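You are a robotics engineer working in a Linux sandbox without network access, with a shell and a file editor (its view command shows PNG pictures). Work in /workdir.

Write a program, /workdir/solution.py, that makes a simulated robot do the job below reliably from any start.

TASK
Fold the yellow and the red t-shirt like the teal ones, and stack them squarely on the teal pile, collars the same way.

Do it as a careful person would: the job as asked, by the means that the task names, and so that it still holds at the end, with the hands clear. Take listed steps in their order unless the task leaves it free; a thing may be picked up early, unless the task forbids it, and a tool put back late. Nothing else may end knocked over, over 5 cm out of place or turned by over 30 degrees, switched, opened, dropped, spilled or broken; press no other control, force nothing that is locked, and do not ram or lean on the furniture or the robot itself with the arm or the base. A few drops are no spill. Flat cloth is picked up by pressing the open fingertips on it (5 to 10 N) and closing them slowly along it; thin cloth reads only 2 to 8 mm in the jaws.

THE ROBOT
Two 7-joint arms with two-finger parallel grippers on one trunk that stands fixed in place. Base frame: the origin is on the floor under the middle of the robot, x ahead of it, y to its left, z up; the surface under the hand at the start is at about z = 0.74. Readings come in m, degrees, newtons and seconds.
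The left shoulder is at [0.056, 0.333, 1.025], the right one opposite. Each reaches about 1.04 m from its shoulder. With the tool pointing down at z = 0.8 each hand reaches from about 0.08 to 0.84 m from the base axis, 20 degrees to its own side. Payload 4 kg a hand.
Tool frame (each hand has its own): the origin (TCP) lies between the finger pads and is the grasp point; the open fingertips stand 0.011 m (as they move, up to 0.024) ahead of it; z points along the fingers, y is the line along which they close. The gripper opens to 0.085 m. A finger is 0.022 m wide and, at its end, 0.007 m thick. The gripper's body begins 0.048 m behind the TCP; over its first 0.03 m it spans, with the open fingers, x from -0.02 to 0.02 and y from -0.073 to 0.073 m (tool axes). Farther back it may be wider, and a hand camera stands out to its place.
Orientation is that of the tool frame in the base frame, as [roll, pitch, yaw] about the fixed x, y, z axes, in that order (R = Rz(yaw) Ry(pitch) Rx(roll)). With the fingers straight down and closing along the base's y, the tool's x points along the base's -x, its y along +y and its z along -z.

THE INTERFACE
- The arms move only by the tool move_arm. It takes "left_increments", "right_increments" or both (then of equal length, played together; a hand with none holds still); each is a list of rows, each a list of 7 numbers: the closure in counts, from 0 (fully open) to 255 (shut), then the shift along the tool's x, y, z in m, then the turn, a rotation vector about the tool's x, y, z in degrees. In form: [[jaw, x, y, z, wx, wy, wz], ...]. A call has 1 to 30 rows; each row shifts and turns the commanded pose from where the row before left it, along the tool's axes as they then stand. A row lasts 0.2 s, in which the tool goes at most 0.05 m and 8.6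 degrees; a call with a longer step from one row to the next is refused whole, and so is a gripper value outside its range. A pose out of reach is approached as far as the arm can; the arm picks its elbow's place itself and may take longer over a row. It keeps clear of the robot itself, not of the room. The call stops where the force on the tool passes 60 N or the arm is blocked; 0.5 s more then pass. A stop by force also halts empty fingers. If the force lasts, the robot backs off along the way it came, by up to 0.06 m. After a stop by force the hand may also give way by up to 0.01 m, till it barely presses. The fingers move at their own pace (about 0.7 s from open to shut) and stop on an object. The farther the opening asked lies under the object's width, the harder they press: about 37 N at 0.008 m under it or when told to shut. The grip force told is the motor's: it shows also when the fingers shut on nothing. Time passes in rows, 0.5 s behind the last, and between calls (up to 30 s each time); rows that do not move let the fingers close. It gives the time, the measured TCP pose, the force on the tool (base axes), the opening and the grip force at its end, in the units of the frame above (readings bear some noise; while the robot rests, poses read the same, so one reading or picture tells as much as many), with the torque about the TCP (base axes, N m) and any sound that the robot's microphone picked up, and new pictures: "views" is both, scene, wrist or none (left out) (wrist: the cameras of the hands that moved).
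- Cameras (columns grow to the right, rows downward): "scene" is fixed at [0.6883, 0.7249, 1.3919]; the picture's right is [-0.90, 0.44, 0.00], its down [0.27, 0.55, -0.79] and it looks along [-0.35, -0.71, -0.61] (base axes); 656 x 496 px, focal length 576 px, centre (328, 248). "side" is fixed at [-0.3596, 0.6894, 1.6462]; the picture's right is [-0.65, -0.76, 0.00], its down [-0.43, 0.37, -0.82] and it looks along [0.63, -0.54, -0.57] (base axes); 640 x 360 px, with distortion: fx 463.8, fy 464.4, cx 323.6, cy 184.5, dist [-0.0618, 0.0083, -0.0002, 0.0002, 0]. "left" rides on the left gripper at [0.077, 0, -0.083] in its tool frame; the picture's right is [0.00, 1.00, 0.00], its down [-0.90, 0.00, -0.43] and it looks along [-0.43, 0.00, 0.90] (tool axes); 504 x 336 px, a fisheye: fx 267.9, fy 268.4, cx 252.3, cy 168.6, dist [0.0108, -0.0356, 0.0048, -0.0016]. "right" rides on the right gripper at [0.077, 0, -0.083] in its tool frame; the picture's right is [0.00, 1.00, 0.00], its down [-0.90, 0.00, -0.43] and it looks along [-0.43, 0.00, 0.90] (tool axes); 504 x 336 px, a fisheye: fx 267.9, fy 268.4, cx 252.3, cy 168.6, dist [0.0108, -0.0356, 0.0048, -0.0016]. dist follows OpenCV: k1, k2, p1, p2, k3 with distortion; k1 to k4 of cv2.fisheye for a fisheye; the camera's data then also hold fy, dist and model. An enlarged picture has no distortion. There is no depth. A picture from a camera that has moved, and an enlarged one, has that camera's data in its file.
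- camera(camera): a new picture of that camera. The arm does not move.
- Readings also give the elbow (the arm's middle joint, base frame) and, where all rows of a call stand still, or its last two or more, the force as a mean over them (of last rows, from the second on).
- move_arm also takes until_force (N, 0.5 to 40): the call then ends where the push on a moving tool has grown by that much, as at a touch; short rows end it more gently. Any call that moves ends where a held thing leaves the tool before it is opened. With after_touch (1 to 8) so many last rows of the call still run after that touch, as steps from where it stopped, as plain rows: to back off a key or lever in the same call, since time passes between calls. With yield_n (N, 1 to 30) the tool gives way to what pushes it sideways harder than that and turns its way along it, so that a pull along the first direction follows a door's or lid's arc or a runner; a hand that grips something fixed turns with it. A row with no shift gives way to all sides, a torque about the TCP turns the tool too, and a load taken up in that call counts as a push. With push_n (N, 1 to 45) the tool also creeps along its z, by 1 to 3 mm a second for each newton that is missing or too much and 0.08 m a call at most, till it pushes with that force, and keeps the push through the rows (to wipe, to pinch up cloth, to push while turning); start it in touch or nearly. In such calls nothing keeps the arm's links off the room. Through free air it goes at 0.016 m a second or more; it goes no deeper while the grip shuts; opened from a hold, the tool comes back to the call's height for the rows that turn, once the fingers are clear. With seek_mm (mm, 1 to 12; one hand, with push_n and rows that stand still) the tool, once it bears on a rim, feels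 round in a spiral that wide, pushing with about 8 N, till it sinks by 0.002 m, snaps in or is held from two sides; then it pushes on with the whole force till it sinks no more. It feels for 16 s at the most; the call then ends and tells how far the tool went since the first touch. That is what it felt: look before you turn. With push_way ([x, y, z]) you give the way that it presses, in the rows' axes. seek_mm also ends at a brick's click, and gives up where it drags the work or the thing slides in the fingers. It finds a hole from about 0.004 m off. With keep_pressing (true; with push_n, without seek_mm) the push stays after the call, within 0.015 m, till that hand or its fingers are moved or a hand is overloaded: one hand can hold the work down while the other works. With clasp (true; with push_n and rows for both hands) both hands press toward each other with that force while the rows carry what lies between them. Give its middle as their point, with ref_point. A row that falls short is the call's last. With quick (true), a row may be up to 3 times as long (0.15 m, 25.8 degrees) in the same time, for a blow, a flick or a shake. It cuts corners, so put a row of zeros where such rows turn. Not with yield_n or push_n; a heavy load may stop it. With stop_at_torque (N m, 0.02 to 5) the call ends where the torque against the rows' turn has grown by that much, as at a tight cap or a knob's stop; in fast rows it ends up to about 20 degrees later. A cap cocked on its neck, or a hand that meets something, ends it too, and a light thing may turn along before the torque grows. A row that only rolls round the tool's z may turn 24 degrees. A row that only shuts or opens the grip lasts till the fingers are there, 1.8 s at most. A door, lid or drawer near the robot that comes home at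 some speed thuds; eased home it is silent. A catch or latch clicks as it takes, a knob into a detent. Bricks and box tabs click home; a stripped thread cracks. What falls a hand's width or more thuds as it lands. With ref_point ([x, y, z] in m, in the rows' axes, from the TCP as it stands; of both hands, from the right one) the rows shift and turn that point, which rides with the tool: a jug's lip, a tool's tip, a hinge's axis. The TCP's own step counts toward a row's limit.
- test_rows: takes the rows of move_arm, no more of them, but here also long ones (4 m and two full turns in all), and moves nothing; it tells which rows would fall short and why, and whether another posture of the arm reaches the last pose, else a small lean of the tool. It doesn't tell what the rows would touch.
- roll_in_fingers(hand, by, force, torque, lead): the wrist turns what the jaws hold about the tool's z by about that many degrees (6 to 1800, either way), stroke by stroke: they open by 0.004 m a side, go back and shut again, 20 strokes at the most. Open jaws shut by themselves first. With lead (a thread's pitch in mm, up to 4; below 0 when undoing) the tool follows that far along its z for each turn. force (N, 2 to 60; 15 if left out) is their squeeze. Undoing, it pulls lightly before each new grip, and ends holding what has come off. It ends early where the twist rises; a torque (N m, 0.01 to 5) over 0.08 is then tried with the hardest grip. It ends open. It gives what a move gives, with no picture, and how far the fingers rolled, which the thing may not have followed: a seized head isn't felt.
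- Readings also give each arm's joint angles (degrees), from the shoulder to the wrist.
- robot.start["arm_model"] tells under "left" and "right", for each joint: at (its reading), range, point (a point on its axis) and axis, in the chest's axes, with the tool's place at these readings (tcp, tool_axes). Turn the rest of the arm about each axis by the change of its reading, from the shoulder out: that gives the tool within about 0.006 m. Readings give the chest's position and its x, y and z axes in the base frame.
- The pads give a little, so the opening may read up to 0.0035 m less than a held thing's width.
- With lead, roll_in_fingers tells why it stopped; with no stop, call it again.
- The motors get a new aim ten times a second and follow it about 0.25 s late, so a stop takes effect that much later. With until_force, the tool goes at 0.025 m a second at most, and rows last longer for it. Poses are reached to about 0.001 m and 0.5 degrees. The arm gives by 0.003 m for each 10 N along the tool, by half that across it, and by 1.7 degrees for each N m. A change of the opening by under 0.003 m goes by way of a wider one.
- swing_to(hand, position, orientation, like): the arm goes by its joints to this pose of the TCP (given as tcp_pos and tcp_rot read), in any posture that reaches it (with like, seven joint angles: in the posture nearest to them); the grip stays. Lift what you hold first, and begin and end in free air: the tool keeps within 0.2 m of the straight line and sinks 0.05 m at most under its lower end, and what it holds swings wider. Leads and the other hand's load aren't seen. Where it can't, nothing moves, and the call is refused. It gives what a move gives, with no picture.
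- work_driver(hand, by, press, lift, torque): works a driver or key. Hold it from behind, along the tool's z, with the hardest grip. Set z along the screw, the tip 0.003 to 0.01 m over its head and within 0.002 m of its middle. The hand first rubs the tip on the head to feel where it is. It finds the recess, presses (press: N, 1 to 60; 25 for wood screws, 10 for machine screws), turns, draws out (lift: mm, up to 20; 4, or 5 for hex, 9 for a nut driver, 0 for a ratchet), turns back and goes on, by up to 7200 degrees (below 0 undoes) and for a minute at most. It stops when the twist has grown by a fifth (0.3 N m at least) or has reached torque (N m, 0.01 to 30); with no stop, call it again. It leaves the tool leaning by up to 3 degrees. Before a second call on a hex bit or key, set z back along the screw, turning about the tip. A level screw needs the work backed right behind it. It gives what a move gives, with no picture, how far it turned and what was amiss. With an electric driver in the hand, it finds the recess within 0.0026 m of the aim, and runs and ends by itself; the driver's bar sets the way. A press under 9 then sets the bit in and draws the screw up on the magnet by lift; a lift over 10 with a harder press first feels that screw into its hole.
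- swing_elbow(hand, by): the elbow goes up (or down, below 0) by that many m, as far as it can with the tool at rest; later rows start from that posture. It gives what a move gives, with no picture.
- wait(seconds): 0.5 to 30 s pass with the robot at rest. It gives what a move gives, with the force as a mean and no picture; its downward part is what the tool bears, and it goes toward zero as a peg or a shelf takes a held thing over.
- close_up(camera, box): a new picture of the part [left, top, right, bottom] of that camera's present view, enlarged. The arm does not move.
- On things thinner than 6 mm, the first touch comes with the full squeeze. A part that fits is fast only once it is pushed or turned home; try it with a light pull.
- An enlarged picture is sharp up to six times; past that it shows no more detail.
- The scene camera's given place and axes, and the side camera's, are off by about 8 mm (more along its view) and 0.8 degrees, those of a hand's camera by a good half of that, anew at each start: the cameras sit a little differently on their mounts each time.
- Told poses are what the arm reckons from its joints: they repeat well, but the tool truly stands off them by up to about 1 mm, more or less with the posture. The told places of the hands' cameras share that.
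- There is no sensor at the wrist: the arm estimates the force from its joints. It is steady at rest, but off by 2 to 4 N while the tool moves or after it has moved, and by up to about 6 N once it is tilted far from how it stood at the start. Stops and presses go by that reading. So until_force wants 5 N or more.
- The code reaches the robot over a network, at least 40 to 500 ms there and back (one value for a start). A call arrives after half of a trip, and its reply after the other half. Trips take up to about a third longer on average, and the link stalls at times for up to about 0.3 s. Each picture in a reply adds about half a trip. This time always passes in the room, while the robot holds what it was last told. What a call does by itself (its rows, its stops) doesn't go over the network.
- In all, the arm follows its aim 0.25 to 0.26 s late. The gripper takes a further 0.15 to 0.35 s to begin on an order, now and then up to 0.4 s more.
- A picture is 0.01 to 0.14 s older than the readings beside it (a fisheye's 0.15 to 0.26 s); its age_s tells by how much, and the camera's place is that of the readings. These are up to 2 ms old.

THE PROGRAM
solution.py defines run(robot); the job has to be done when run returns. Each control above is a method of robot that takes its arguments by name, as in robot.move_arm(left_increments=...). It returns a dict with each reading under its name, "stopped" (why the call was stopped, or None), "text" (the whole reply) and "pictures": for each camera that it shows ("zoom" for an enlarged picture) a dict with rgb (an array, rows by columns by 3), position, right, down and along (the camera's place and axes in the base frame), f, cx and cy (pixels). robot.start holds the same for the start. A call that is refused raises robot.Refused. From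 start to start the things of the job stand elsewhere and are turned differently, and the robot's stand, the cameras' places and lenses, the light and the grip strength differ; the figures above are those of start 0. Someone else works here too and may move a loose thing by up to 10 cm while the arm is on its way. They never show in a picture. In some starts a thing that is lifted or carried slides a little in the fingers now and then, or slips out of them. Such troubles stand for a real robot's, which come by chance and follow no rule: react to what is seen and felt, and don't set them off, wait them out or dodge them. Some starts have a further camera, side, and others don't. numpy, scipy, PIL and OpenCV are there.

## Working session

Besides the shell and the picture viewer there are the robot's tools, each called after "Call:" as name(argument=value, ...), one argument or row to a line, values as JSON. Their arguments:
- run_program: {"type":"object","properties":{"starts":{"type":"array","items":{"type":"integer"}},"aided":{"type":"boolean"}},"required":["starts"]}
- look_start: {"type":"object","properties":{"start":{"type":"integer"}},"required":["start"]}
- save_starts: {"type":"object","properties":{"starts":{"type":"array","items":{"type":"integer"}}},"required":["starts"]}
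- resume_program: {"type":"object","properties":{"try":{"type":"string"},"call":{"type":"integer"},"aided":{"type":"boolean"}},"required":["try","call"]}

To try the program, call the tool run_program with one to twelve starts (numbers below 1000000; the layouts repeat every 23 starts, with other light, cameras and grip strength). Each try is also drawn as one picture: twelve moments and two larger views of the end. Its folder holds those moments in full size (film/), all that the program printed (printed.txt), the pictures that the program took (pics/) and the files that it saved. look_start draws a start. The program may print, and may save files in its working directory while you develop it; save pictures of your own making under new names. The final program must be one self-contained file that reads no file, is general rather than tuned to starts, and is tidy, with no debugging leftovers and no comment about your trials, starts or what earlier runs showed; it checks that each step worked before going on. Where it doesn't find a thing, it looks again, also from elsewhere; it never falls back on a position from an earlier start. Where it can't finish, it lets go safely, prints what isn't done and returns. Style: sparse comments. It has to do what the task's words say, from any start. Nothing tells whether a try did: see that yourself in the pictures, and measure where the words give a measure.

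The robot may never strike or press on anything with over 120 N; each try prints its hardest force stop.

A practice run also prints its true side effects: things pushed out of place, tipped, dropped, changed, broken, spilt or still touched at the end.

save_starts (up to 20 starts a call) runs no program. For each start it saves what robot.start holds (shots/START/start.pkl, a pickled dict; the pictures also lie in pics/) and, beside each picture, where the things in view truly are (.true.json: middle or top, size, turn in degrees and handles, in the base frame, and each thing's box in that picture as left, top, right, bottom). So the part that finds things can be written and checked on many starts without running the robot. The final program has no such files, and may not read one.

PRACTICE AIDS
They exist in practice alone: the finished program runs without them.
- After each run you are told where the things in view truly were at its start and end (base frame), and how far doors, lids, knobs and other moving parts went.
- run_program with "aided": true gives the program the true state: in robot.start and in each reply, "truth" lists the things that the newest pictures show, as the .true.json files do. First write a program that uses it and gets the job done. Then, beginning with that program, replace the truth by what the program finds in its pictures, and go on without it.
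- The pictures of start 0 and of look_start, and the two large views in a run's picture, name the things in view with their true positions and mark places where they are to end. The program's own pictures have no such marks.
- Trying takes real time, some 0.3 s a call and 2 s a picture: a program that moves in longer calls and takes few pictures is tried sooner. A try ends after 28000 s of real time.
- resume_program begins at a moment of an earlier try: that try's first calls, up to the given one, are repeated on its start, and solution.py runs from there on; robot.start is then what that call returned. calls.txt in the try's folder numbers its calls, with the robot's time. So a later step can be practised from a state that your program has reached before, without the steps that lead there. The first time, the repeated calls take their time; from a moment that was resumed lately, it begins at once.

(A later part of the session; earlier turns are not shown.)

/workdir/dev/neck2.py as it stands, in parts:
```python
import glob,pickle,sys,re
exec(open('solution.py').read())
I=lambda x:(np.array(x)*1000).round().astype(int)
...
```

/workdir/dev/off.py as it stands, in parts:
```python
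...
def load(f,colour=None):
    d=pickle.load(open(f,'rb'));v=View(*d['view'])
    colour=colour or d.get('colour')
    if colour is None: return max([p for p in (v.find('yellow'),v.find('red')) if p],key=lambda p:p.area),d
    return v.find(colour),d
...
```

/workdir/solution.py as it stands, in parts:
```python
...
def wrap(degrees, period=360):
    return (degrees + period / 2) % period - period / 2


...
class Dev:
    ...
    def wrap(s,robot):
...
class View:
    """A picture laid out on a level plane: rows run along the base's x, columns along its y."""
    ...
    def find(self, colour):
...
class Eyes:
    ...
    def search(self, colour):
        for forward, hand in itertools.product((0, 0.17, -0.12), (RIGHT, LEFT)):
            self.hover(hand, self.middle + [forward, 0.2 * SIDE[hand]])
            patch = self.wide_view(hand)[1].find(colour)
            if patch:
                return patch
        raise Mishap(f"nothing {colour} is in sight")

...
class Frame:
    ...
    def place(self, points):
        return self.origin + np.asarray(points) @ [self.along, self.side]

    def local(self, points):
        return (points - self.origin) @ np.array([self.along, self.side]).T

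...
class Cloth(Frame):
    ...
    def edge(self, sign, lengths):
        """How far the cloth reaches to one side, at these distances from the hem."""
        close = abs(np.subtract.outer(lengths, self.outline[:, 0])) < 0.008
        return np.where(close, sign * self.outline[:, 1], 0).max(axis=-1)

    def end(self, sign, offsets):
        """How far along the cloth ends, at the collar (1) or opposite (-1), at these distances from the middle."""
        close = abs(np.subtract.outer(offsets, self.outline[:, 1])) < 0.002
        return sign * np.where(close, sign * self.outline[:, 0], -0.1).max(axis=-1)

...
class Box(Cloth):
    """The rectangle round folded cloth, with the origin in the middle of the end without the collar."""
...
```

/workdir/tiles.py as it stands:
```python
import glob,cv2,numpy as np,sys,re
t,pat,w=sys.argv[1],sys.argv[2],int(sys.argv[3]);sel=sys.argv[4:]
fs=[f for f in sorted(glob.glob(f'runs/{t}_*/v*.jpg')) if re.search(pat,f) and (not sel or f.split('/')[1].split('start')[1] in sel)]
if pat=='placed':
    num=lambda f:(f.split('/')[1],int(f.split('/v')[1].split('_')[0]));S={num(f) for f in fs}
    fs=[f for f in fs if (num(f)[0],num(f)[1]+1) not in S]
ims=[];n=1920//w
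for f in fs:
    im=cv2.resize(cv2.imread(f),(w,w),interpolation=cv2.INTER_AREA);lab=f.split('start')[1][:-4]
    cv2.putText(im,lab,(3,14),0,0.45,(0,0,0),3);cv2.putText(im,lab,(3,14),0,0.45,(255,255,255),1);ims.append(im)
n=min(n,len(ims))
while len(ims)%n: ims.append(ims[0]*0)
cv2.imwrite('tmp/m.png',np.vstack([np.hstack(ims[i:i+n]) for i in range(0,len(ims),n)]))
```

```bash
cd /workdir && cat > dev/sizes.py <<'EOF'
import glob,pickle,sys
import numpy as np
I=lambda x:(np.array(x)*1000).round().astype(int)
first=1
for t in sys.argv[1:]:
 for f in sorted(glob.glob(f'runs/{t}_*/v*_placed.pkl')):
    k=pickle.load(open(f,'rb'));tr=k['truth'][k['colour']];te=k['truth']['folded0.77']
    if first: print(tr,te,sep='\n');first=0
    C=np.array(tr['corners'])[:,:2]-te['centre'][:2];o=k['off']
    print(f.split('start')[1][:-11],k['colour'][0],'box',I(k['size']),'raw',I(o[2:]-o[:2]),'true size',I(tr.get('size',[0])),'rect',I(sorted([np.linalg.norm(C[0]-C[1]),np.linalg.norm(C[1]-C[2])])[::-1]),'turn %.0f'%k['turn'],tr.get('turn'),'top',tr.get('top_z'))
EOF
python3 dev/sizes.py 030
```

```text
{'name': 'yellow t-shirt', 'centre': [0.402, -0.373, 0.798], 'corners': [[0.33, -0.288, 0.818], [0.323, -0.459, 0.818], [0.506, -0.461, 0.788], [0.513, -0.308, 0.788]], 'top_z': 0.825, 'own_corners': [[0.486, -0.368, 0.783], [0.487, -0.395, 0.789], [0.42, -0.348, 0.808], [0.457, -0.32, 0.805]], 'lies_open': 0.26, 'neck': [0.523, -0.387, 0.783]}
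{'name': 'folded teal t-shirt', 'centre': [0.435, -0.385, 0.771], 'size': [0.189, 0.229, 0.021], 'yaw': -89.0, 'tilt': 0, 'foot_top_z': [0.761, 0.782]}
24/v12 y box [217 182   5] raw [-2  7] true size [0] rect [183 171] turn -2 None top 0.825
24/v13 y box [227 181   7] raw [8 6] true size [0] rect [198 164] turn -4 None top 0.818
24/v50 y box [224 184   5] raw [4 7] true size [0] rect [206 173] turn 1 None top 0.82
24/v51 y box [228 185   4] raw [9 9] true size [0] rect [211 172] turn 1 None top 0.816
25/v11 y box [225 189   6] raw [ 6 17] true size [0] rect [217 155] turn -1 None top 0.82
25/v12 y box [231 187   5] raw [12 14] true size [0] rect [227 157] turn -2 None top 0.818
25/v25 y box [231 187   5] raw [12 14] true size [0] rect [227 157] turn -2 None top 0.818
25/v27 r box [216 186   8] raw [-5 15] true size [0] rect [203 162] turn 0 None top 0.841
25/v28 r box [218 184   9] raw [-2 16] true size [0] rect [207 157] turn -0 None top 0.834
26/v47 y box [231 189   8] raw [ 8 20] true size [0] rect [206 166] turn -1 None top 0.821
26/v48 y box [238 189   6] raw [15 19] true size [0] rect [215 170] turn -2 None top 0.819
30/v13 y box [216 179   6] raw [-5  6] true size [0] rect [182 160] turn -1 None top 0.823
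30/v14 y box [223 179   6] raw [4 6] true size [0] rect [190 161] turn -0 None top 0.816
30/v33 y box [223 179   5] raw [4 6] true size [0] rect [190 161] turn -0 None top 0.816
30/v35 r box [217 179   6] raw [-2  7] true size [0] rect [190 161] turn 3 None top 0.838
30/v36 r box [218 179   6] raw [-1  6] true size [0] rect [196 160] turn 2 None top 0.835
31/v15 y box [224 185   7] raw [ 5 12] true size [0] rect [198 170] turn 2 None top 0.821
31/v16 y box [226 185   6] raw [ 7 12] true size [0] rect [203 166] turn 1 None top 0.817
31/v27 y box [226 186   6] raw [ 8 12] true size [0] rect [203 166] turn 1 None top 0.817
31/v29 r box [218 190   5] raw [-4 15] true size [0] rect [201 175] turn -1 None top 0.838
31/v30 r box [219 188   5] raw [-2 13] true size [0] rect [205 167] turn -1 None top 0.833
33/v14 y box [221 188   7] raw [ 5 18] true size [0] rect [193 175] turn -4 None top 0.818
33/v15 y box [227 188   6] raw [10 16] true size [0] rect [198 175] turn -3 None top 0.813
33/v26 y box [227 187   6] raw [10 17] true size [0] rect [198 175] turn -4 None top 0.813
33/v28 r box [225 194  13] raw [ 7 29] true size [0] rect [190 162] turn -6 None top 0.838
33/v45 y box [228 187   7] raw [ 9 16] true size [0] rect [198 176] turn -4 None top 0.811
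33/v47 r box [218 180   7] raw [-1  6] true size [0] rect [196 175] turn -4 None top 0.84
33/v48 r box [221 180   6] raw [5 4] true size [0] rect [200 175] turn -4 None top 0.837
36/v12 y box [225 198   7] raw [ 5 26] true size [0] rect [214 175] turn -1 None top 0.821
36/v13 y box [230 197   7] raw [11 26] true size [0] rect [191 166] turn -2 None top 0.817
38/v19 y box [223 208  10] raw [ 2 35] true size [0] rect [185 184] turn -0 None top 0.825
38/v32 y box [234 202  11] raw [11 32] true size [0] rect [189 171] turn -2 None top 0.818
41/v15 y box [216 181   7] raw [ 2 10] true size [0] rect [183 170] turn 1 None top 0.825
41/v16 y box [224 182   8] raw [10 11] true size [0] rect [192 176] turn 1 None top 0.819
41/v39 y box [224 181   8] raw [10 10] true size [0] rect [192 176] turn 1 None top 0.819
41/v41 r box [206 174  12] raw [-11  16] true size [0] rect [181 174] turn -6 None top 0.846
41/v42 r box [212 175  12] raw [-6 16] true size [0] rect [191 176] turn -5 None top 0.839
43/v13 y box [221 180  11] raw [7 9] true size [0] rect [196 168] turn 6 None top 0.828
43/v14 y box [225 180  10] raw [10  8] true size [0] rect [202 166] turn 6 None top 0.822
43/v30 y box [213 208   9] raw [14 36] true size [0] rect [196 177] turn 13 None top 0.821
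43/v48 y box [222 176   7] raw [5 3] true size [0] rect [184 166] turn -2 None top 0.824
43/v49 y box [226 178   6] raw [9 3] true size [0] rect [190 165] turn -2 None top 0.817
```

```bash
cd /workdir && tail -32 runs/030_start43/log.txt | cut -c1-330; echo; tail -22 runs/028_start38/log.txt | cut -c1-250; ls runs/028_start38 | tail -30
```

```text
  [514] n2 t=1662.6 real=3893 r [ 0.282 -0.464  0.883] e[ 1 -2 -1] w85.1 F[ 2 -1 -1] q[ 15  13  55 133 -16  41  54]
  [515] n2 t=1664.4 real=3894 l [0.47  0.33  1.043] e[0 0 0] w34.7 F[-2  1  2] q[-1 15 -1 90  0 75  0] r [ 0.284 -0.517  0.892] e[0 1 1] w85.1 F[ 1  0 -1] q[  4  16  54 128 -18  44  65]
  [516] n2 t=1665.4 real=3895 r [ 0.284 -0.519  0.823] e[0 0 0] w85.1 F[2 0 0] q[ -7  26  43 134 -34  32  81]
  [517] n20 t=1667.3 real=3905 r [ 0.284 -0.518  0.801] e[ 0  0 80] w85.1 F[ 2 -1  4] q[-12  29  38 135 -40  27  86] stopped in row 7 (right hand): the force on the tool changed by as much as was asked; the commanded pose now lies on the row's line, as far along as the tool got
  [518] n2 t=1668.4 real=3910 r [ 0.284 -0.519  0.882] e[ 1 -1 -1] w85.1 F[ 3 -1  0] q[  2  17  52 129 -20  42  67]
  [519] swing t=1670.3 right [4.0, 22.0, 38.0, 116.0, -18.0, 47.0, 47.0] [3.0, 21.0, 38.0, 117.0, -17.0, 47.0, 47.0] None
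  [520] n1 t=1671.2 real=3912 l [0.47  0.33  1.043] e[0 0 0] w34.7 F[-3  1  3] q[-1 15 -1 90  0 75  0] r [ 0.384 -0.486  0.891] e[0 0 0] w85.1 F[2 0 1] q[  3  21  38 117 -18  47  48]
  [521] n2 t=1672.2 real=3914 r [ 0.385 -0.486  0.823] e[0 0 0] w85.1 F[ 2 -1  0] q[ -3  29  31 121 -26  36  55]
  [522] n20 t=1674.1 real=3925 r [ 0.386 -0.486  0.803] e[ 1 -1 82] w85.1 F[0 0 5] q[ -6  32  28 122 -29  32  58] stopped in row 6 (right hand): the force on the tool changed by as much as was asked; the commanded pose now lies on the row's line, as far along as the tool got
  [523] n2 t=1675.1 real=3930 r [ 0.384 -0.485  0.882] e[-2  1 -1] w85.1 F[1 0 0] q[  1  22  35 118 -18  45  48]
  [524] n1 t=1675.9 real=3931 l [0.47  0.33  1.043] e[0 0 0] w34.7 F[-2  1  2] q[-1 15 -1 90  0 75  0] r [ 0.426 -0.483  0.891] e[1 0 0] w85.1 F[1 0 0] q[  3  26  35 110 -18  51  44]
  [525] n2 t=1677.0 real=3932 r [ 0.425 -0.483  0.822] e[ 0  0 -1] w85.1 F[2 0 0] q[ -1  33  31 115 -26  39  51]
  [526] n20 t=1678.9 real=3943 r [ 0.426 -0.483  0.802] e[ 1  0 81] w85.1 F[ 1 -1  3] q[ -3  35  28 116 -28  36  53] stopped in row 7 (right hand): the force on the tool changed by as much as was asked; the commanded pose now lies on the row's line, as far along as the tool got
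  [527] n2 t=1679.9 real=3948 r [ 0.425 -0.483  0.882] e[-1  0 -2] w85.1 F[ 1  0 -1] q[  2  26  34 111 -19  48  45]
  [528] swing t=1684.4 right [-86.0, -18.0, -17.0, 91.0, -29.0, 96.0, 63.0] [-80.0, -16.0, -14.0, 90.0, -28.0, 94.0, 61.0] None
  [529] n1 t=1685.2 real=3951 l [0.47  0.33  1.043] e[0 0 0] w34.7 F[0 0 2] q[-1 15 -1 90  0 75  0] r [ 0.301 -0.485  1.234] e[0 0 0] w85.1 F[ 3 -1  1] q[-80 -17 -14  90 -28  94  62]
SHOW v49_placed yellow call 530 size [0.226, 0.178, 0.006] off [-0.01, 0.001, -0.001, 0.005] turn -1.992 collar [0.21, 0.004] pile [0.38, -0.488, 4.907] top 0.817
  [532] swing t=1689.7 right [-8.0, 17.0, -32.0, 119.0, 34.0, 61.0, 51.0] [-9.0, 18.0, -32.0, 118.0, 35.0, 61.0, 51.0] None
  [533] n1 t=1690.6 real=3955 l [0.47  0.33  1.043] e[0 0 0] w34.7 F[-2  0  1] q[-1 15 -1 90  0 75  0] r [ 0.379 -0.349  0.926] e[-1  0  0] w85.1 F[ 3 -2  0] q[ -9  18 -32 118  35  61  51]
  [534] n5 t=1692.2 real=3956 r [ 0.38  -0.348  0.76 ] e[ 0  1 -1] w85.1 F[ 4 -1  2] q[  4  40 -18 128  61  37  20]
  [535] n6 t=1694.0 real=3960 r [ 0.38  -0.392  0.76 ] e[1 1 0] w85.1 F[3 1 2] q[ -2  40 -15 130  66  34  23]
push [0.38, -0.398] [3.0, 1.1, 2.4] [([0.361, -0.495, 0.795], None), ([0.675, -0.637, 0.766], None), ([0.38, -0.495, 0.771], 0), ([0.393, -0.496, 0.75], 0), ([0.744, -0.07, 0.551], 0)]
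  [537] n6 t=1696.0 real=3972 r [ 0.38  -0.437  0.76 ] e[ 0  1 -1] w85.1 F[4 1 2] q[ -7  39 -12 130  70  31  26]
push [0.38, -0.442] [3.7, 0.8, 2.2] [([0.361, -0.539, 0.795], None), ([0.675, -0.637, 0.766], None), ([0.381, -0.539, 0.771], 0), ([0.393, -0.541, 0.75], 0), ([0.744, -0.07, 0.551], 0)]
  [539] n6 t=1698.1 real=3983 r [ 0.381 -0.481  0.759] e[ 1  1 -1] w85.1 F[4 1 2] q[-13  39  -9 130  74  28  31]
push [0.38, -0.486] [3.8, 1.3, 2.4] [([0.363, -0.583, 0.795], None), ([0.675, -0.637, 0.766], None), ([0.383, -0.582, 0.771], 0), ([0.395, -0.585, 0.75], 0), ([0.744, -0.07, 0.551], 0)]
  [541] n6 t=1700.1 real=3995 r [ 0.38  -0.526  0.759] e[ 1  1 -2] w85.1 F[4 1 2] q[-19  39  -6 129  76  26  36]
push [0.38, -0.53] [4.4, 0.7, 1.9] [([0.365, -0.628, 0.795], None), ([0.675, -0.637, 0.766], None), ([0.384, -0.627, 0.771], 0), ([0.396, -0.629, 0.75], 0), ([0.744, -0.07, 0.551], 0)]
  [543] n26 t=1706.1 real=4002 r [ 0.38  -0.486  0.923] e[ 1  0 -3] w85.1 F[ 4 -1  0] q[-32  16 -30 121  40  51  72]
  [544] swing t=1711.8 right [5.0, 8.0, 89.0, 76.0, -34.0, 98.0, 77.0] [6.0, 0.0, 79.0, 78.0, -25.0, 94.0, 69.0] None
  [545] n1 t=1712.6 real=4006 l [0.47  0.33  1.043] e[0 0 0] w34.7 F[-2  0  3] q[-1 15 -1 90  0 75  0] r [ 0.301 -0.633  1.234] e[ 0 -1  0] w85.1 F[3 0 1] q[  5   1  79  78 -26  94  71]
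SHOW v55_pile ('teal', 'yellow') call 546 centre [0.378, -0.628] angle 1.376 size [0.227, 0.179] top None

  [452] n2 t=1397.5 real=2788 r [ 0.297 -0.532  0.842] e[0 0 0] w85.2 F[ 1 -2  2] q[ -8  24  42 129 -27  36  80]
  [453] n24 t=1400.2 real=2808 r [ 0.297 -0.532  0.804] e[ 0 -1 83] w85.2 F[ 2 -3  4] q[-15  29  34 132 -35  28  86] stopped in row 10 (right hand): the force on the tool changed by as much as was asked; the commanded pose now lies on the row's line,
  [454] n3 t=1401.4 real=2817 r [ 0.297 -0.532  0.9  ] e[-1  0 -2] w85.2 F[ 0 -3 -1] q[ -2  15  47 125 -16  46  68]
  [455] swing t=1403.2 right [4.0, 22.0, 38.0, 113.0, -18.0, 50.0, 52.0] [3.0, 21.0, 37.0, 115.0, -16.0, 49.0, 52.0] None
  [456] n1 t=1404.0 real=2821 l [0.47  0.33  1.043] e[0 0 0] w34.8 F[-2  1  0] q[ 0 15  0 90  0 75  0] r [ 0.393 -0.488  0.902] e[0 0 0] w85.2 F[-2 -1  0] q[  2  21  37 114 -16  50  52]
  [457] n2 t=1405.0 real=2823 r [ 0.393 -0.489  0.842] e[-1 -1  0] w85.2 F[ 0 -1  1] q[ -2  28  32 119 -23  39  57]
  [458] n24 t=1407.1 real=2840 r [ 0.394 -0.489  0.816] e[ 0 -1 95] w85.2 F[ 1 -2  3] q[ -5  31  29 120 -26  35  60] stopped in row 8 (right hand): the force on the tool changed by as much as was asked; the commanded pose now lies on the row's line, 
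  [459] n2 t=1408.1 real=2846 r [ 0.392 -0.489  0.901] e[-1  0 -1] w85.2 F[ 2 -1  0] q[  1  21  35 115 -16  49  51]
  [460] n1 t=1409.0 real=2848 l [0.47  0.33  1.043] e[0 0 0] w34.8 F[-1  1  0] q[ 0 15  0 90  0 75  0] r [ 0.434 -0.481  0.901] e[ 1  1 -1] w85.2 F[ 1 -2  0] q[  2  25  34 108 -17  53  49]
  [461] n2 t=1410.0 real=2850 r [ 0.433 -0.482  0.843] e[0 0 1] w85.2 F[ 0 -3  1] q[  0  31  31 113 -23  42  54]
  [462] n24 t=1412.2 real=2864 r [ 0.434 -0.482  0.814] e[ 1 -1 93] w85.2 F[ 1 -2  4] q[ -2  34  28 114 -26  38  56] stopped in row 8 (right hand): the force on the tool changed by as much as was asked; the commanded pose now lies on the row's line, 
  [463] n2 t=1413.2 real=2871 r [ 0.433 -0.482  0.901] e[-1  1 -1] w85.2 F[ 0 -2 -2] q[  2  24  33 109 -17  51  48]
  [464] swing t=1417.7 right [-86.0, -17.0, -18.0, 90.0, -29.0, 95.0, 62.0] [-81.0, -16.0, -15.0, 90.0, -28.0, 94.0, 62.0] None
  [465] n1 t=1418.5 real=2877 l [0.47  0.33  1.043] e[0 0 0] w34.8 F[-2  2  1] q[ 0 15  0 90  0 75  0] r [ 0.305 -0.489  1.234] e[0 0 0] w85.2 F[-1 -2 -1] q[-81 -16 -16  90 -28  94  61]
SHOW v44_placed red call 466 size [0.222, 0.199, 0.005, -0.022] off [-0.007, -0.0] turn 3.74 pile [0.386, -0.492, 4.26] top 0.835
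  [468] swing t=1422.9 right [-7.0, 18.0, -30.0, 118.0, 34.0, 61.0, 51.0] [-7.0, 18.0, -29.0, 118.0, 34.0, 60.0, 52.0] None
  [469] n1 t=1423.7 real=2881 l [0.47  0.33  1.043] e[0 0 0] w34.8 F[-1  2  0] q[ 0 15  0 90  0 75  0] r [ 0.385 -0.351  0.925] e[ 0 -1  0] w85.2 F[ 0 -3  2] q[ -7  18 -29 118  34  60  52]
  [470] n30 t=1430.5 real=2925 r [ 0.386 -0.585  0.885] e[  1   0 -40] w85.2 F[ 0 -2  1] q[-39  24 -21 118  47  42  78]
  [471] n1 t=1432.1 real=2926 r [ 0.387 -0.585  0.926] e[1 0 1] w85.2 F[-1 -2  1] q[-42  19 -24 115  41  47  86]
  [472] swing t=1436.9 right [-53.0, 17.0, 35.0, 60.0, -36.0, 101.0, 77.0] [-54.0, 17.0, 33.0, 60.0, -36.0, 102.0, 77.0] None
  [473] n1 t=1437.7 real=2929 l [0.47  0.33  1.043] e[0 1 0] w34.8 F[0 0 1] q[ 0 15  0 90  0 75  0] r [ 0.305 -0.733  1.234] e[0 0 0] w85.2 F[ 1 -2  1] q[-54  17  33  60 -36 102  77]
SHOW v46_pile ('teal', 'yellow', 'red') call 474 centre [0.392, -0.735] angle 4.428 size [0.237, 0.219] top None
v31_placed.jpg
v31_placed.pkl
v32_end.jpg
v33_lay.jpg
v33_lay.pkl
v34_side.jpg
v34_side.pkl
v35_side.jpg
v35_side.pkl
v36_fold.jpg
v36_fold.pkl
v37_fold.jpg
v37_fold.pkl
v38_strip.jpg
v38_strip.pkl
v39_turned.jpg
v39_turned.pkl
v40_carry.jpg
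v40_carry.pkl
v41_pile.jpg
v41_pile.pkl
v42_hang.jpg
v43_placed.jpg
v43_placed.pkl
v44_placed.jpg
v44_placed.pkl
v45_end.jpg
v46_pile.jpg
v46_pile.pkl
v47_end.jpg
```

```bash
cd /workdir && python3 - <<'EOF'
import glob,cv2,numpy as np
fs=sorted(glob.glob('runs/030_start43/v*_push.jpg'))+sorted(glob.glob('runs/028_start38/v*_end.jpg'))[-2:]+sorted(glob.glob('runs/028_start43/v*_end.jpg'))[-2:]
ims=[cv2.resize(cv2.imread(f),(440,440)) for f in fs]
for im,f in zip(ims,fs): cv2.putText(im,f[5:],(3,14),0,0.5,(255,255,255),1)
cv2.imwrite('tmp/m.png',np.vstack([np.hstack(ims[:4]),np.hstack(ims[4:8])]))
EOF
```

```text
(no output)
```

View /workdir/tmp/m.png

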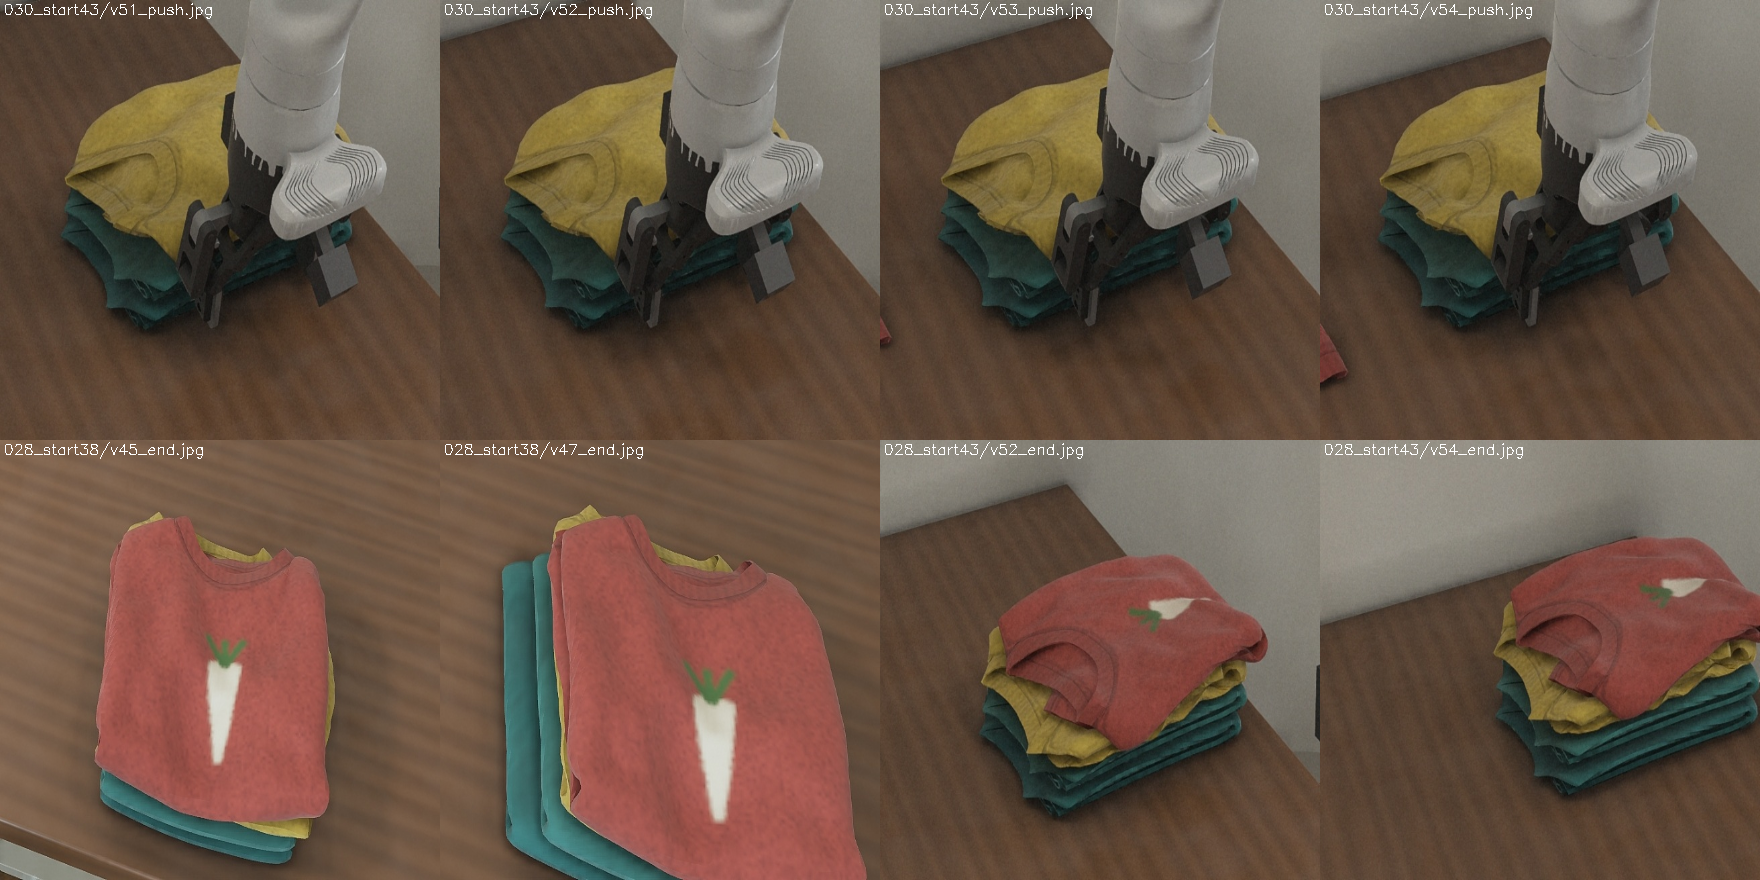

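```bash
cd /workdir && cat > dev/slant.py <<'EOF'
import glob,pickle,sys,re
exec(open('solution.py').read())
I=lambda x:(np.array(x)*1000).round().astype(int)
R=[]
for t in sys.argv[1:]:
 for d in sorted(glob.glob(f'runs/{t}_*')):
  fs=sorted(glob.glob(d+'/v*.pkl'),key=lambda f:int(f.split('/v')[1].split('_')[0]));log=open(d+'/log.txt').read()
  for i,f in enumerate(fs):
    if not f.endswith('carry.pkl'): continue
    k0,k1=[pickle.load(open(x,'rb')) for x in fs[i-1:i+1]]
    pl=[k for k in (pickle.load(open(x,'rb')) for x in fs[i+1:i+4] if 'placed' in x) if k['colour']==k1['colour']]
    if not pl: continue
    s=Box(View(*k0['view']).find(k0['colour']),k0['angle']);p=Box(View(*k1['view']).find(k1['colour']),k0['angle'])
    off=np.array([g*(s.edge(g,0.025)-0.019) for g in (-1,1)]);hems=(s.end(-1,off)+np.maximum(s.end(-1,off),s.end(-1,off/4)))/2
    o2=np.array([g*(p.edge(g,0.025)-0.022) for g in (-1,1)]);e=p.end(-1,o2)
    c=s.local(p.place(np.c_[e,o2]))
    w=re.search(r'pinch ([\d.]+) ([\d.]+)',log[log.index(f.split('/')[-1][:-4]):]).groups()
    r=[np.diff(hems)[0]*1000,np.diff(c[:,0])[0]*1000,wrap(p.angle-s.angle),c[:,1].mean()*1000,float(w[0]),float(w[1]),(s.length-c[:,0].mean())*1000,pl[0]['turn'],*I(pl[0]['off']),k1['colour']=='red']
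    R.append(r);print(d[-2:],k1['colour'][0],'%4.0f'%s.angle,'dhem %3.0f dfold %3.0f dang %4.1f foldmid %3.0f w %.1f %.1f front %3.0f | turn %5.1f off %3d %3d %3d %3d'%tuple(r[:-1]))
R=np.array(R,float);print(np.corrcoef(R.T).round(2))
EOF
python3 dev/slant.py 030
```

```text
24 y  159 dhem  -6 dfold -12 dang  5.3 foldmid -10 w 7.9 8.5 front 201 | turn  -1.7 off -15   1 -17   8
24 y -158 dhem   2 dfold  -2 dang  1.3 foldmid   1 w 7.9 6.8 front 207 | turn   0.9 off  -4   0   0   8
25 y  159 dhem -10 dfold  -1 dang -0.3 foldmid   1 w 7.7 8.0 front 209 | turn  -1.3 off -10  -8  -5  10
25 r  160 dhem  -3 dfold  -4 dang -0.1 foldmid   2 w 8.8 7.2 front 211 | turn   0.4 off   3   0  -3  16
26 y  160 dhem  -2 dfold  -5 dang  0.6 foldmid   4 w 7.2 7.5 front 208 | turn  -1.5 off   1  -9  10  11
30 y  160 dhem  -7 dfold  -6 dang -0.0 foldmid  -1 w 8.1 8.1 front 200 | turn  -1.0 off  -5   6 -11  12
30 r  159 dhem  -5 dfold  -4 dang -0.1 foldmid  -1 w 8.4 8.1 front 200 | turn   2.5 off   2  10   0  17
31 y  160 dhem   1 dfold  -3 dang  0.8 foldmid   1 w 8.8 7.7 front 206 | turn   1.7 off  -3  -3   2   9
31 r  160 dhem  -9 dfold  -3 dang  0.2 foldmid   0 w 6.8 7.7 front 209 | turn  -0.7 off  12  -9   9   6
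33 y  159 dhem  -8 dfold  -3 dang  0.7 foldmid   0 w 7.2 7.2 front 209 | turn  -4.0 off  -4  -8   1  10
33 r  160 dhem  -6 dfold   6 dang -2.9 foldmid   5 w 7.6 8.5 front 210 | turn  -5.8 off  11 -17  18  12
33 r  159 dhem  -3 dfold  -9 dang  1.3 foldmid  -4 w 7.6 7.2 front 209 | turn  -3.8 off  -4  -6  -5   0
36 y  161 dhem  -7 dfold   2 dang -0.7 foldmid   2 w 7.7 7.2 front 209 | turn  -1.1 off   3 -13   8  13
38 y  162 dhem  -4 dfold  -2 dang -2.7 foldmid   0 w 7.2 7.6 front 215 | turn  -0.2 off  -4 -20  -2  16
38 y -154 dhem   2 dfold  -3 dang -2.0 foldmid   1 w 6.8 6.0 front 213 | turn  -2.2 off  -4 -17   7  15
41 y  159 dhem -10 dfold  -8 dang  0.2 foldmid  -1 w 5.9 7.3 front 202 | turn   0.8 off -12  -2 -11   8
41 r  158 dhem   4 dfold   3 dang -2.0 foldmid   3 w 6.4 7.6 front 210 | turn  -5.7 off   3 -13  -8   3
43 y  164 dhem  -5 dfold  -4 dang  0.5 foldmid  -1 w 4.8 7.2 front 206 | turn   6.0 off -15  -1  -9   8
43 y -152 dhem  10 dfold -13 dang  3.5 foldmid  -8 w 6.7 7.2 front 204 | turn  12.9 off -23 -15  -8  21
43 y -154 dhem  10 dfold  -1 dang  1.3 foldmid  -0 w 7.7 8.0 front 205 | turn  -2.1 off  -7   1  -2   4
[[ 1.   -0.07  0.2  -0.14  0.05 -0.25  0.02  0.31 -0.24 -0.1  -0.04  0.06 -0.08]
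 [-0.07  1.   -0.77  0.82  0.07  0.09  0.5  -0.52  0.68 -0.32  0.61 -0.1   0.25]
 [ 0.2  -0.77  1.   -0.8   0.1   0.14 -0.62  0.43 -0.61  0.45 -0.53 -0.11 -0.29]
 [-0.14  0.82 -0.8   1.    0.08 -0.1   0.52 -0.47  0.73 -0.22  0.69 -0.02  0.23]
 [ 0.05  0.07  0.1   0.08  1.    0.32 -0.08 -0.22  0.32  0.32  0.17  0.18  0.17]
 [-0.25  0.09  0.14 -0.1   0.32  1.   -0.42 -0.2   0.13  0.29 -0.11 -0.12  0.21]
 [ 0.02  0.5  -0.62  0.52 -0.08 -0.42  1.   -0.35  0.42 -0.74  0.5   0.03  0.18]
 [ 0.31 -0.52  0.43 -0.47 -0.22 -0.2  -0.35  1.   -0.61  0.13 -0.31  0.53 -0.31]
 [-0.24  0.68 -0.61  0.73  0.32  0.13  0.42 -0.61  1.   -0.15  0.73 -0.13  0.65]
 [-0.1  -0.32  0.45 -0.22  0.32  0.29 -0.74  0.13 -0.15  1.   -0.45 -0.17  0.03]
 [-0.04  0.61 -0.53  0.69  0.17 -0.11  0.5  -0.31  0.73 -0.45  1.    0.15  0.25]
 [ 0.06 -0.1  -0.11 -0.02  0.18 -0.12  0.03  0.53 -0.13 -0.17  0.15  1.   -0.18]
 [-0.08  0.25 -0.29  0.23  0.17  0.21  0.18 -0.31  0.65  0.03  0.25 -0.18  1.  ]]
```

```bash
cd /workdir && python3 - <<'EOF'
import glob,re
for d in sorted(glob.glob('runs/030_*'))+sorted(glob.glob('runs/028_*')):
    out=[]
    for l in open(d+'/log.txt'):
        if l.startswith('SHOW'):
            t=l.split()[1].split('_')[1]
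            if t in('lay','side','takeoff','strip'): out.append({'lay':'L','side':'S','takeoff':'|T','strip':'OK'}[t])
        elif l.startswith('span'): out[-1]+=str(int(float(l.split()[1])*100))
        elif l.startswith('shove'): out.append('shove')
        elif l.startswith('MISHAP'): out.append('x' if l[6]==' ' else 'X')
    print(d[5:],' '.join(out))
EOF
python3 tiles.py 030 'side|lay|takeoff' 160 33 38 41 43
```

```text
030_start24 shove L28 S39 S38 OK X |T L31 L37 L34 L37 S39 S37 L36 L34 S38 S38 S38 S42 S x shove L47 L27 S38 S37 L37 L37 L36 S38 S36 X L49 L35 L35 S38 S40 OK
030_start25 shove L28 S39 OK shove L27 L30 S38 S39 S39 OK
030_start26 shove L29 S38 S39 OK X L45 L24 S37 S37 S37 S35 S37 S38 S37 S37 S38 S39 S38 S36 S40 S36 S39 S37 S38 S38 S38 S37 OK X L48 L27 L29 S39 S38 S40 S39 OK
030_start30 shove L24 L25 S37 S37 OK shove L26 L36 S37 S38 S36 S34 S37 S38 L35 S37 S38 OK
030_start31 shove L25 L27 S38 S37 S38 S38 OK shove L27 S38 S36 OK
030_start33 shove L27 S39 S39 S40 S40 OK shove L27 S39 S38 OK X |T L32 L36 L x L41 L50 L28 S35 S38 OK
030_start36 shove L26 S40 S39 OK X |T L38 L36 L37 S40 S40 S35 S32 S27 S29 S28 L37 L35 L35 S30 L36 L38 L34 L40 S42 L20 L28 S39 S38 X
030_start38 L26 L28 S x L48 L x shove L50 L32 L32 S40 OK X |T L42 L37 S39 OK X |T L39 L37 L33 S40 OK X
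030_start41 shove L26 L25 S39 S39 S38 S39 OK shove L28 S39 S38 S x L44 L34 S x shove shove shove L52 L37 L39 L39 L37 L34 L35 S39 OK
030_start43 shove L26 L30 S38 OK X |T L38 L36 L38 L37 L36 S39 OK X |T L34 L31 L33 S39 S39 S39 S39 S38 OK
028_start24 shove L28 L48 L33 L21 L36 L24 S39 S38 S39 S40 L35 S40 OK X shove L43 L29 S x shove L47 L23 S38 OK shove L27 L28 S38 S38 OK X |T L30 L32 L x L50 L x shove L47 L28 S x shove S39 OK
028_start26 shove L29 S37 S40 OK shove L29 L23 S39 S40 x shove shove L36 S x shove L54
028_start30 shove L25 L25 S35 S37 S38 OK shove L24 L27 S38 OK
028_start31 shove L26 S39 OK shove L28 L26 S39 S38 S39 OK
028_start33 shove L26 L27 S39 S x L48 L26 S40 OK shove L29 S39 S39 OK
028_start38 L27 S40 OK X |T L40 L36 L37 L36 L36 S39 S40 OK shove L30 S40 S39 OK
028_start41 shove L26 L28 S38 S37 S39 S39 S38 OK shove L28 L25 S39 S37 S x L49 L x shove L48
028_start43 shove L25 L28 S39 S39 S38 OK shove L27 L28 S37 S37 S39 S39 S38 OK X |T L34 L37 L36 S39 S39 S39 S39 OK X
```

View /workdir/tmp/m.png

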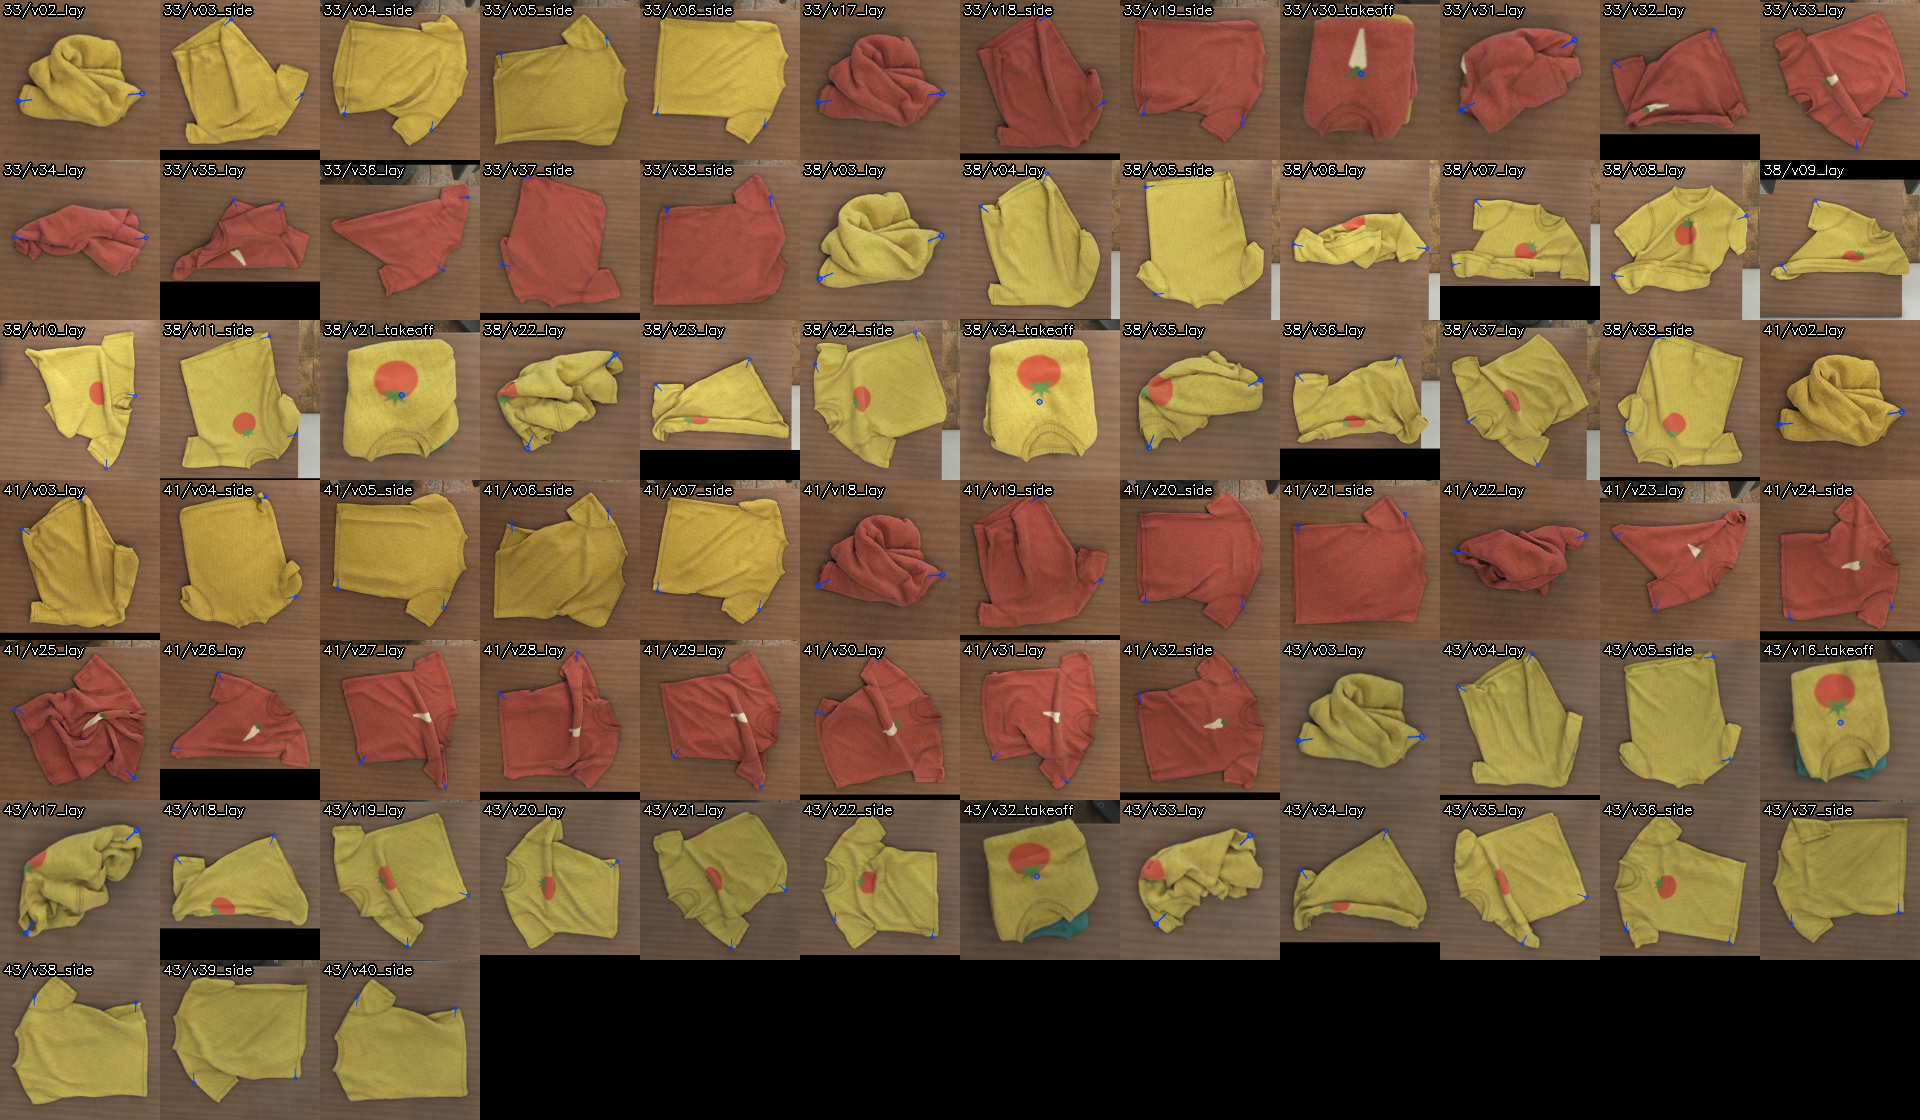

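```bash
cd /workdir && for s in 38 41 33; do echo == $s; grep -B7 '^MISHAP ' runs/030_start$s/log.txt | cut -c1-330; done | head -90
```

```text
== 38
  [73] n1 t=239.3 real=482 l [ 0.699 -0.201  0.87 ] e[ 0  1 -1] w48.8 F[-1  1  0] q[ 37  72 -18  19  18  67 129] r [ 0.345 -0.238  0.862] e[-1  0  0] w48.0 F[-1 -2 -1] q[ -4  19 -27 128  14  36 -24]
  [74] n12 t=242.3 real=497 l [ 0.697 -0.183  0.768] e[ 0 -2  4] w1.6 F[0 0 5] q[ 36  79 -17  19  18  64 130] r [ 0.342 -0.217  0.767] e[0 0 3] w2.8 F[ 1 -4  7] q[ 12  33 -12 133  24  16 -38]
pinch 1.6 2.8
  [75] n6 t=244.3 real=512 l [ 0.698 -0.19   0.799] e[0 0 0] w48.0 F[-1  0  1] q[ 37  78 -17  16  17  68 130]
  [76] n11 t=247.6 real=534 l [ 0.696 -0.17   0.768] e[ 0 -1  4] w1.2 F[-2  1  6] q[ 36  79 -17  21  17  65 130]
pinch 1.2
  [77] n15 t=250.9 real=555 l [0.457 0.034 1.086] e[ 87 -76 -78] w0.0 F[-2  2  4] q[ 30  26 -10  67   4  88  69] r [ 0.361 -0.231  1.084] e[ -9   4 -80] w2.4 F[ 1 -1 -1] q[-17   2 -36  98   1  80  52] stopped in row 13 (left hand): the held thing left the tool; the commanded pose is now the measured one
MISHAP stopped in row 13 (left hand): the held thing left the tool; the commanded pose is now the measured one
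--
  [95] n1 t=317.4 real=762 l [0.47  0.33  1.043] e[0 0 0] w35.2 F[-2  2  0] q[-1 14 -1 90  0 75  0] r [ 0.295 -0.062  1.234] e[0 0 0] w85.2 F[-1  0  1] q[141 -10  58  82  34  98 -76]
fit 151.87 0.586 0.037 [1.0, 0.0, 0.324] [0.339, 0.231] [1.0, 0.0, 0.0] [0.285, -0.248]
SHOW v07_lay yellow call 96 flip False top 0.786
  [97] swing t=322.4 left [47.0, 70.0, -16.0, 21.0, 15.0, 88.0, -5.0] [47.0, 69.0, -13.0, 22.0, 12.0, 87.0, -4.0] None
REFUSED swing_to it found no way there; nothing moved
REFUSED swing_to it found no way there; nothing moved
  [98] n14 t=328.2 real=770 l [ 0.529 -0.217  0.863] e[0 1 2] w40.4 F[-1  1  1] q[  42   81 -103   20   99  100  -14] r [ 0.39  -0.113  1.155] e[-355  184  295] w76.4 F[ 0 -1  0] q[142 -20  73  92  39  87 -67] right hand out of reach, approached as far as the arm can: row 4 (row 4: the arm would meet the other arm; short by 0.04
MISHAP the arm fell short
== 41
  [267] swing t=777.3 left [-1.0, 27.0, -18.0, 111.0, 12.0, 44.0, 61.0] [-1.0, 27.0, -18.0, 112.0, 12.0, 43.0, 62.0] None
  [268] swing t=784.1 right [15.0, 38.0, -24.0, 94.0, 19.0, 52.0, 49.0] [14.0, 39.0, -24.0, 94.0, 18.0, 51.0, 50.0] None
  [269] n1 t=785.5 real=1956 l [0.444 0.249 0.861] e[-1  0  0] w47.9 F[0 1 1] q[ -1  27 -18 112  12  43  62] r [ 0.483 -0.092  0.86 ] e[ 0  0 -1] w47.9 F[0 1 0] q[ 14  38 -24  94  18  52  50]
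  [270] n12 t=788.7 real=1972 l [0.467 0.25  0.765] e[0 0 1] w2.5 F[0 1 5] q[  2  40 -13 112  17  30  58] r [ 0.505 -0.09   0.766] e[0 0 2] w2.8 F[-2  0  7] q[ 16  48 -20  94  23  42  48]
pinch 2.5 2.8
  [271] n11 t=792.2 real=1988 l [0.706 0.253 1.163] e[-1  0 -2] w2.5 F[0 1 0] q[  3  44 -18  22  15 100  82] r [ 0.705 -0.077  1.165] e[ 0  2 -1] w2.8 F[-1 -1 -1] q[ 18  46 -21  19  18  95  64]
  [272] n3 t=795.2 real=2000 l [0.707 0.295 1.163] e[  0 -83  -2] w0.8 F[-1  3 -1] q[ -1  44 -18  23  14 100  85] r [ 0.705 -0.12   1.164] e[-2 83 -1] w2.8 F[-1 -1 -1] q[ 14  45 -21  22  17  95  67] stopped in row 2 (right hand): the force on the tool changed by as much as was asked; the commanded pose now lies on the row's line
MISHAP the cloth is not in the fingers
--
  [306] swing t=904.9 right [15.0, 74.0, -15.0, 14.0, 16.0, 71.0, 83.0] [14.0, 74.0, -18.0, 15.0, 18.0, 69.0, 83.0] None
  [307] n1 t=906.4 real=2349 l [0.822 0.25  0.867] e[-1  0  0] w47.9 F[0 0 0] q[ 5 68 -7 24  7 76 71] r [ 0.856 -0.1    0.871] e[-1  0  1] w48.4 F[ 0  0 -1] q[ 14  72 -18  18  18  68  82]
  [308] n12 t=909.6 real=2358 l [0.803 0.246 0.765] e[0 0 3] w0.0 F[0 1 3] q[ 5 76 -7 25  7 74 70] r [ 0.837 -0.104  0.767] e[1 0 4] w2.5 F[0 1 5] q[ 13  78 -17  22  18  64  82]
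pinch 0.0 2.5
  [309] n6 t=911.5 real=2367 l [0.812 0.248 0.797] e[0 0 2] w47.9 F[0 1 0] q[ 5 73 -7 26  7 73 70]
  [310] n11 t=914.5 real=2381 l [0.792 0.243 0.765] e[0 0 2] w0.0 F[2 2 2] q[ 6 76 -7 24  7 76 70]
pinch 0.0
MISHAP the cloth is not in the fingers
== 33
  [365] swing t=1003.0 left [2.0, 42.0, -12.0, 80.0, 9.0, 59.0, 19.0] [2.0, 42.0, -11.0, 81.0, 9.0, 58.0, 20.0] None
  [366] swing t=1010.5 right [29.0, 73.0, -15.0, 16.0, 16.0, 70.0, 62.0] [28.0, 73.0, -17.0, 18.0, 17.0, 69.0, 62.0] None
  [367] n1 t=1011.8 real=2612 l [0.597 0.254 0.861] e[0 1 1] w53.3 F[ 0 -1 -2] q[  2  42 -11  81   9  58  20] r [0.763 0.092 0.871] e[-1 -1  0] w53.3 F[ 0  0 -1] q[ 28  71 -17  21  18  68  61]
  [368] n12 t=1014.8 real=2626 l [0.586 0.234 0.768] e[2 1 4] w3.2 F[3 1 7] q[ 5 49 -9 87 10 44 16] r [0.742 0.09  0.768] e[2 0 4] w2.0 F[2 1 4] q[ 29  78 -16  23  17  65  60]
pinch 3.2 2.0
  [369] n13 t=1018.8 real=2647 l [0.446 0.138 1.225] e[1 0 1] w3.2 F[ 1  0 -1] q[ 11  18 -26  53   8 107  49] r [ 0.443 -0.061  1.224] e[-1  1 -1] w2.0 F[-1  1  0] q[ 28  21 -13  48   6 106  10]
  [370] n4 t=1023.9 real=2674 l [0.447 0.246 1.224] e[  1 -82   1] w0.0 F[ 0  0 -1] q[ -3  14 -23  59   6 107  65] r [ 0.444 -0.168  1.224] e[-1 84  0] w2.0 F[1 0 1] q[ 16  15 -11  56   3 106  23] stopped in row 3 (left hand): the held thing left the tool; the commanded pose is now the measured one
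MISHAP the cloth is not in the fingers
```

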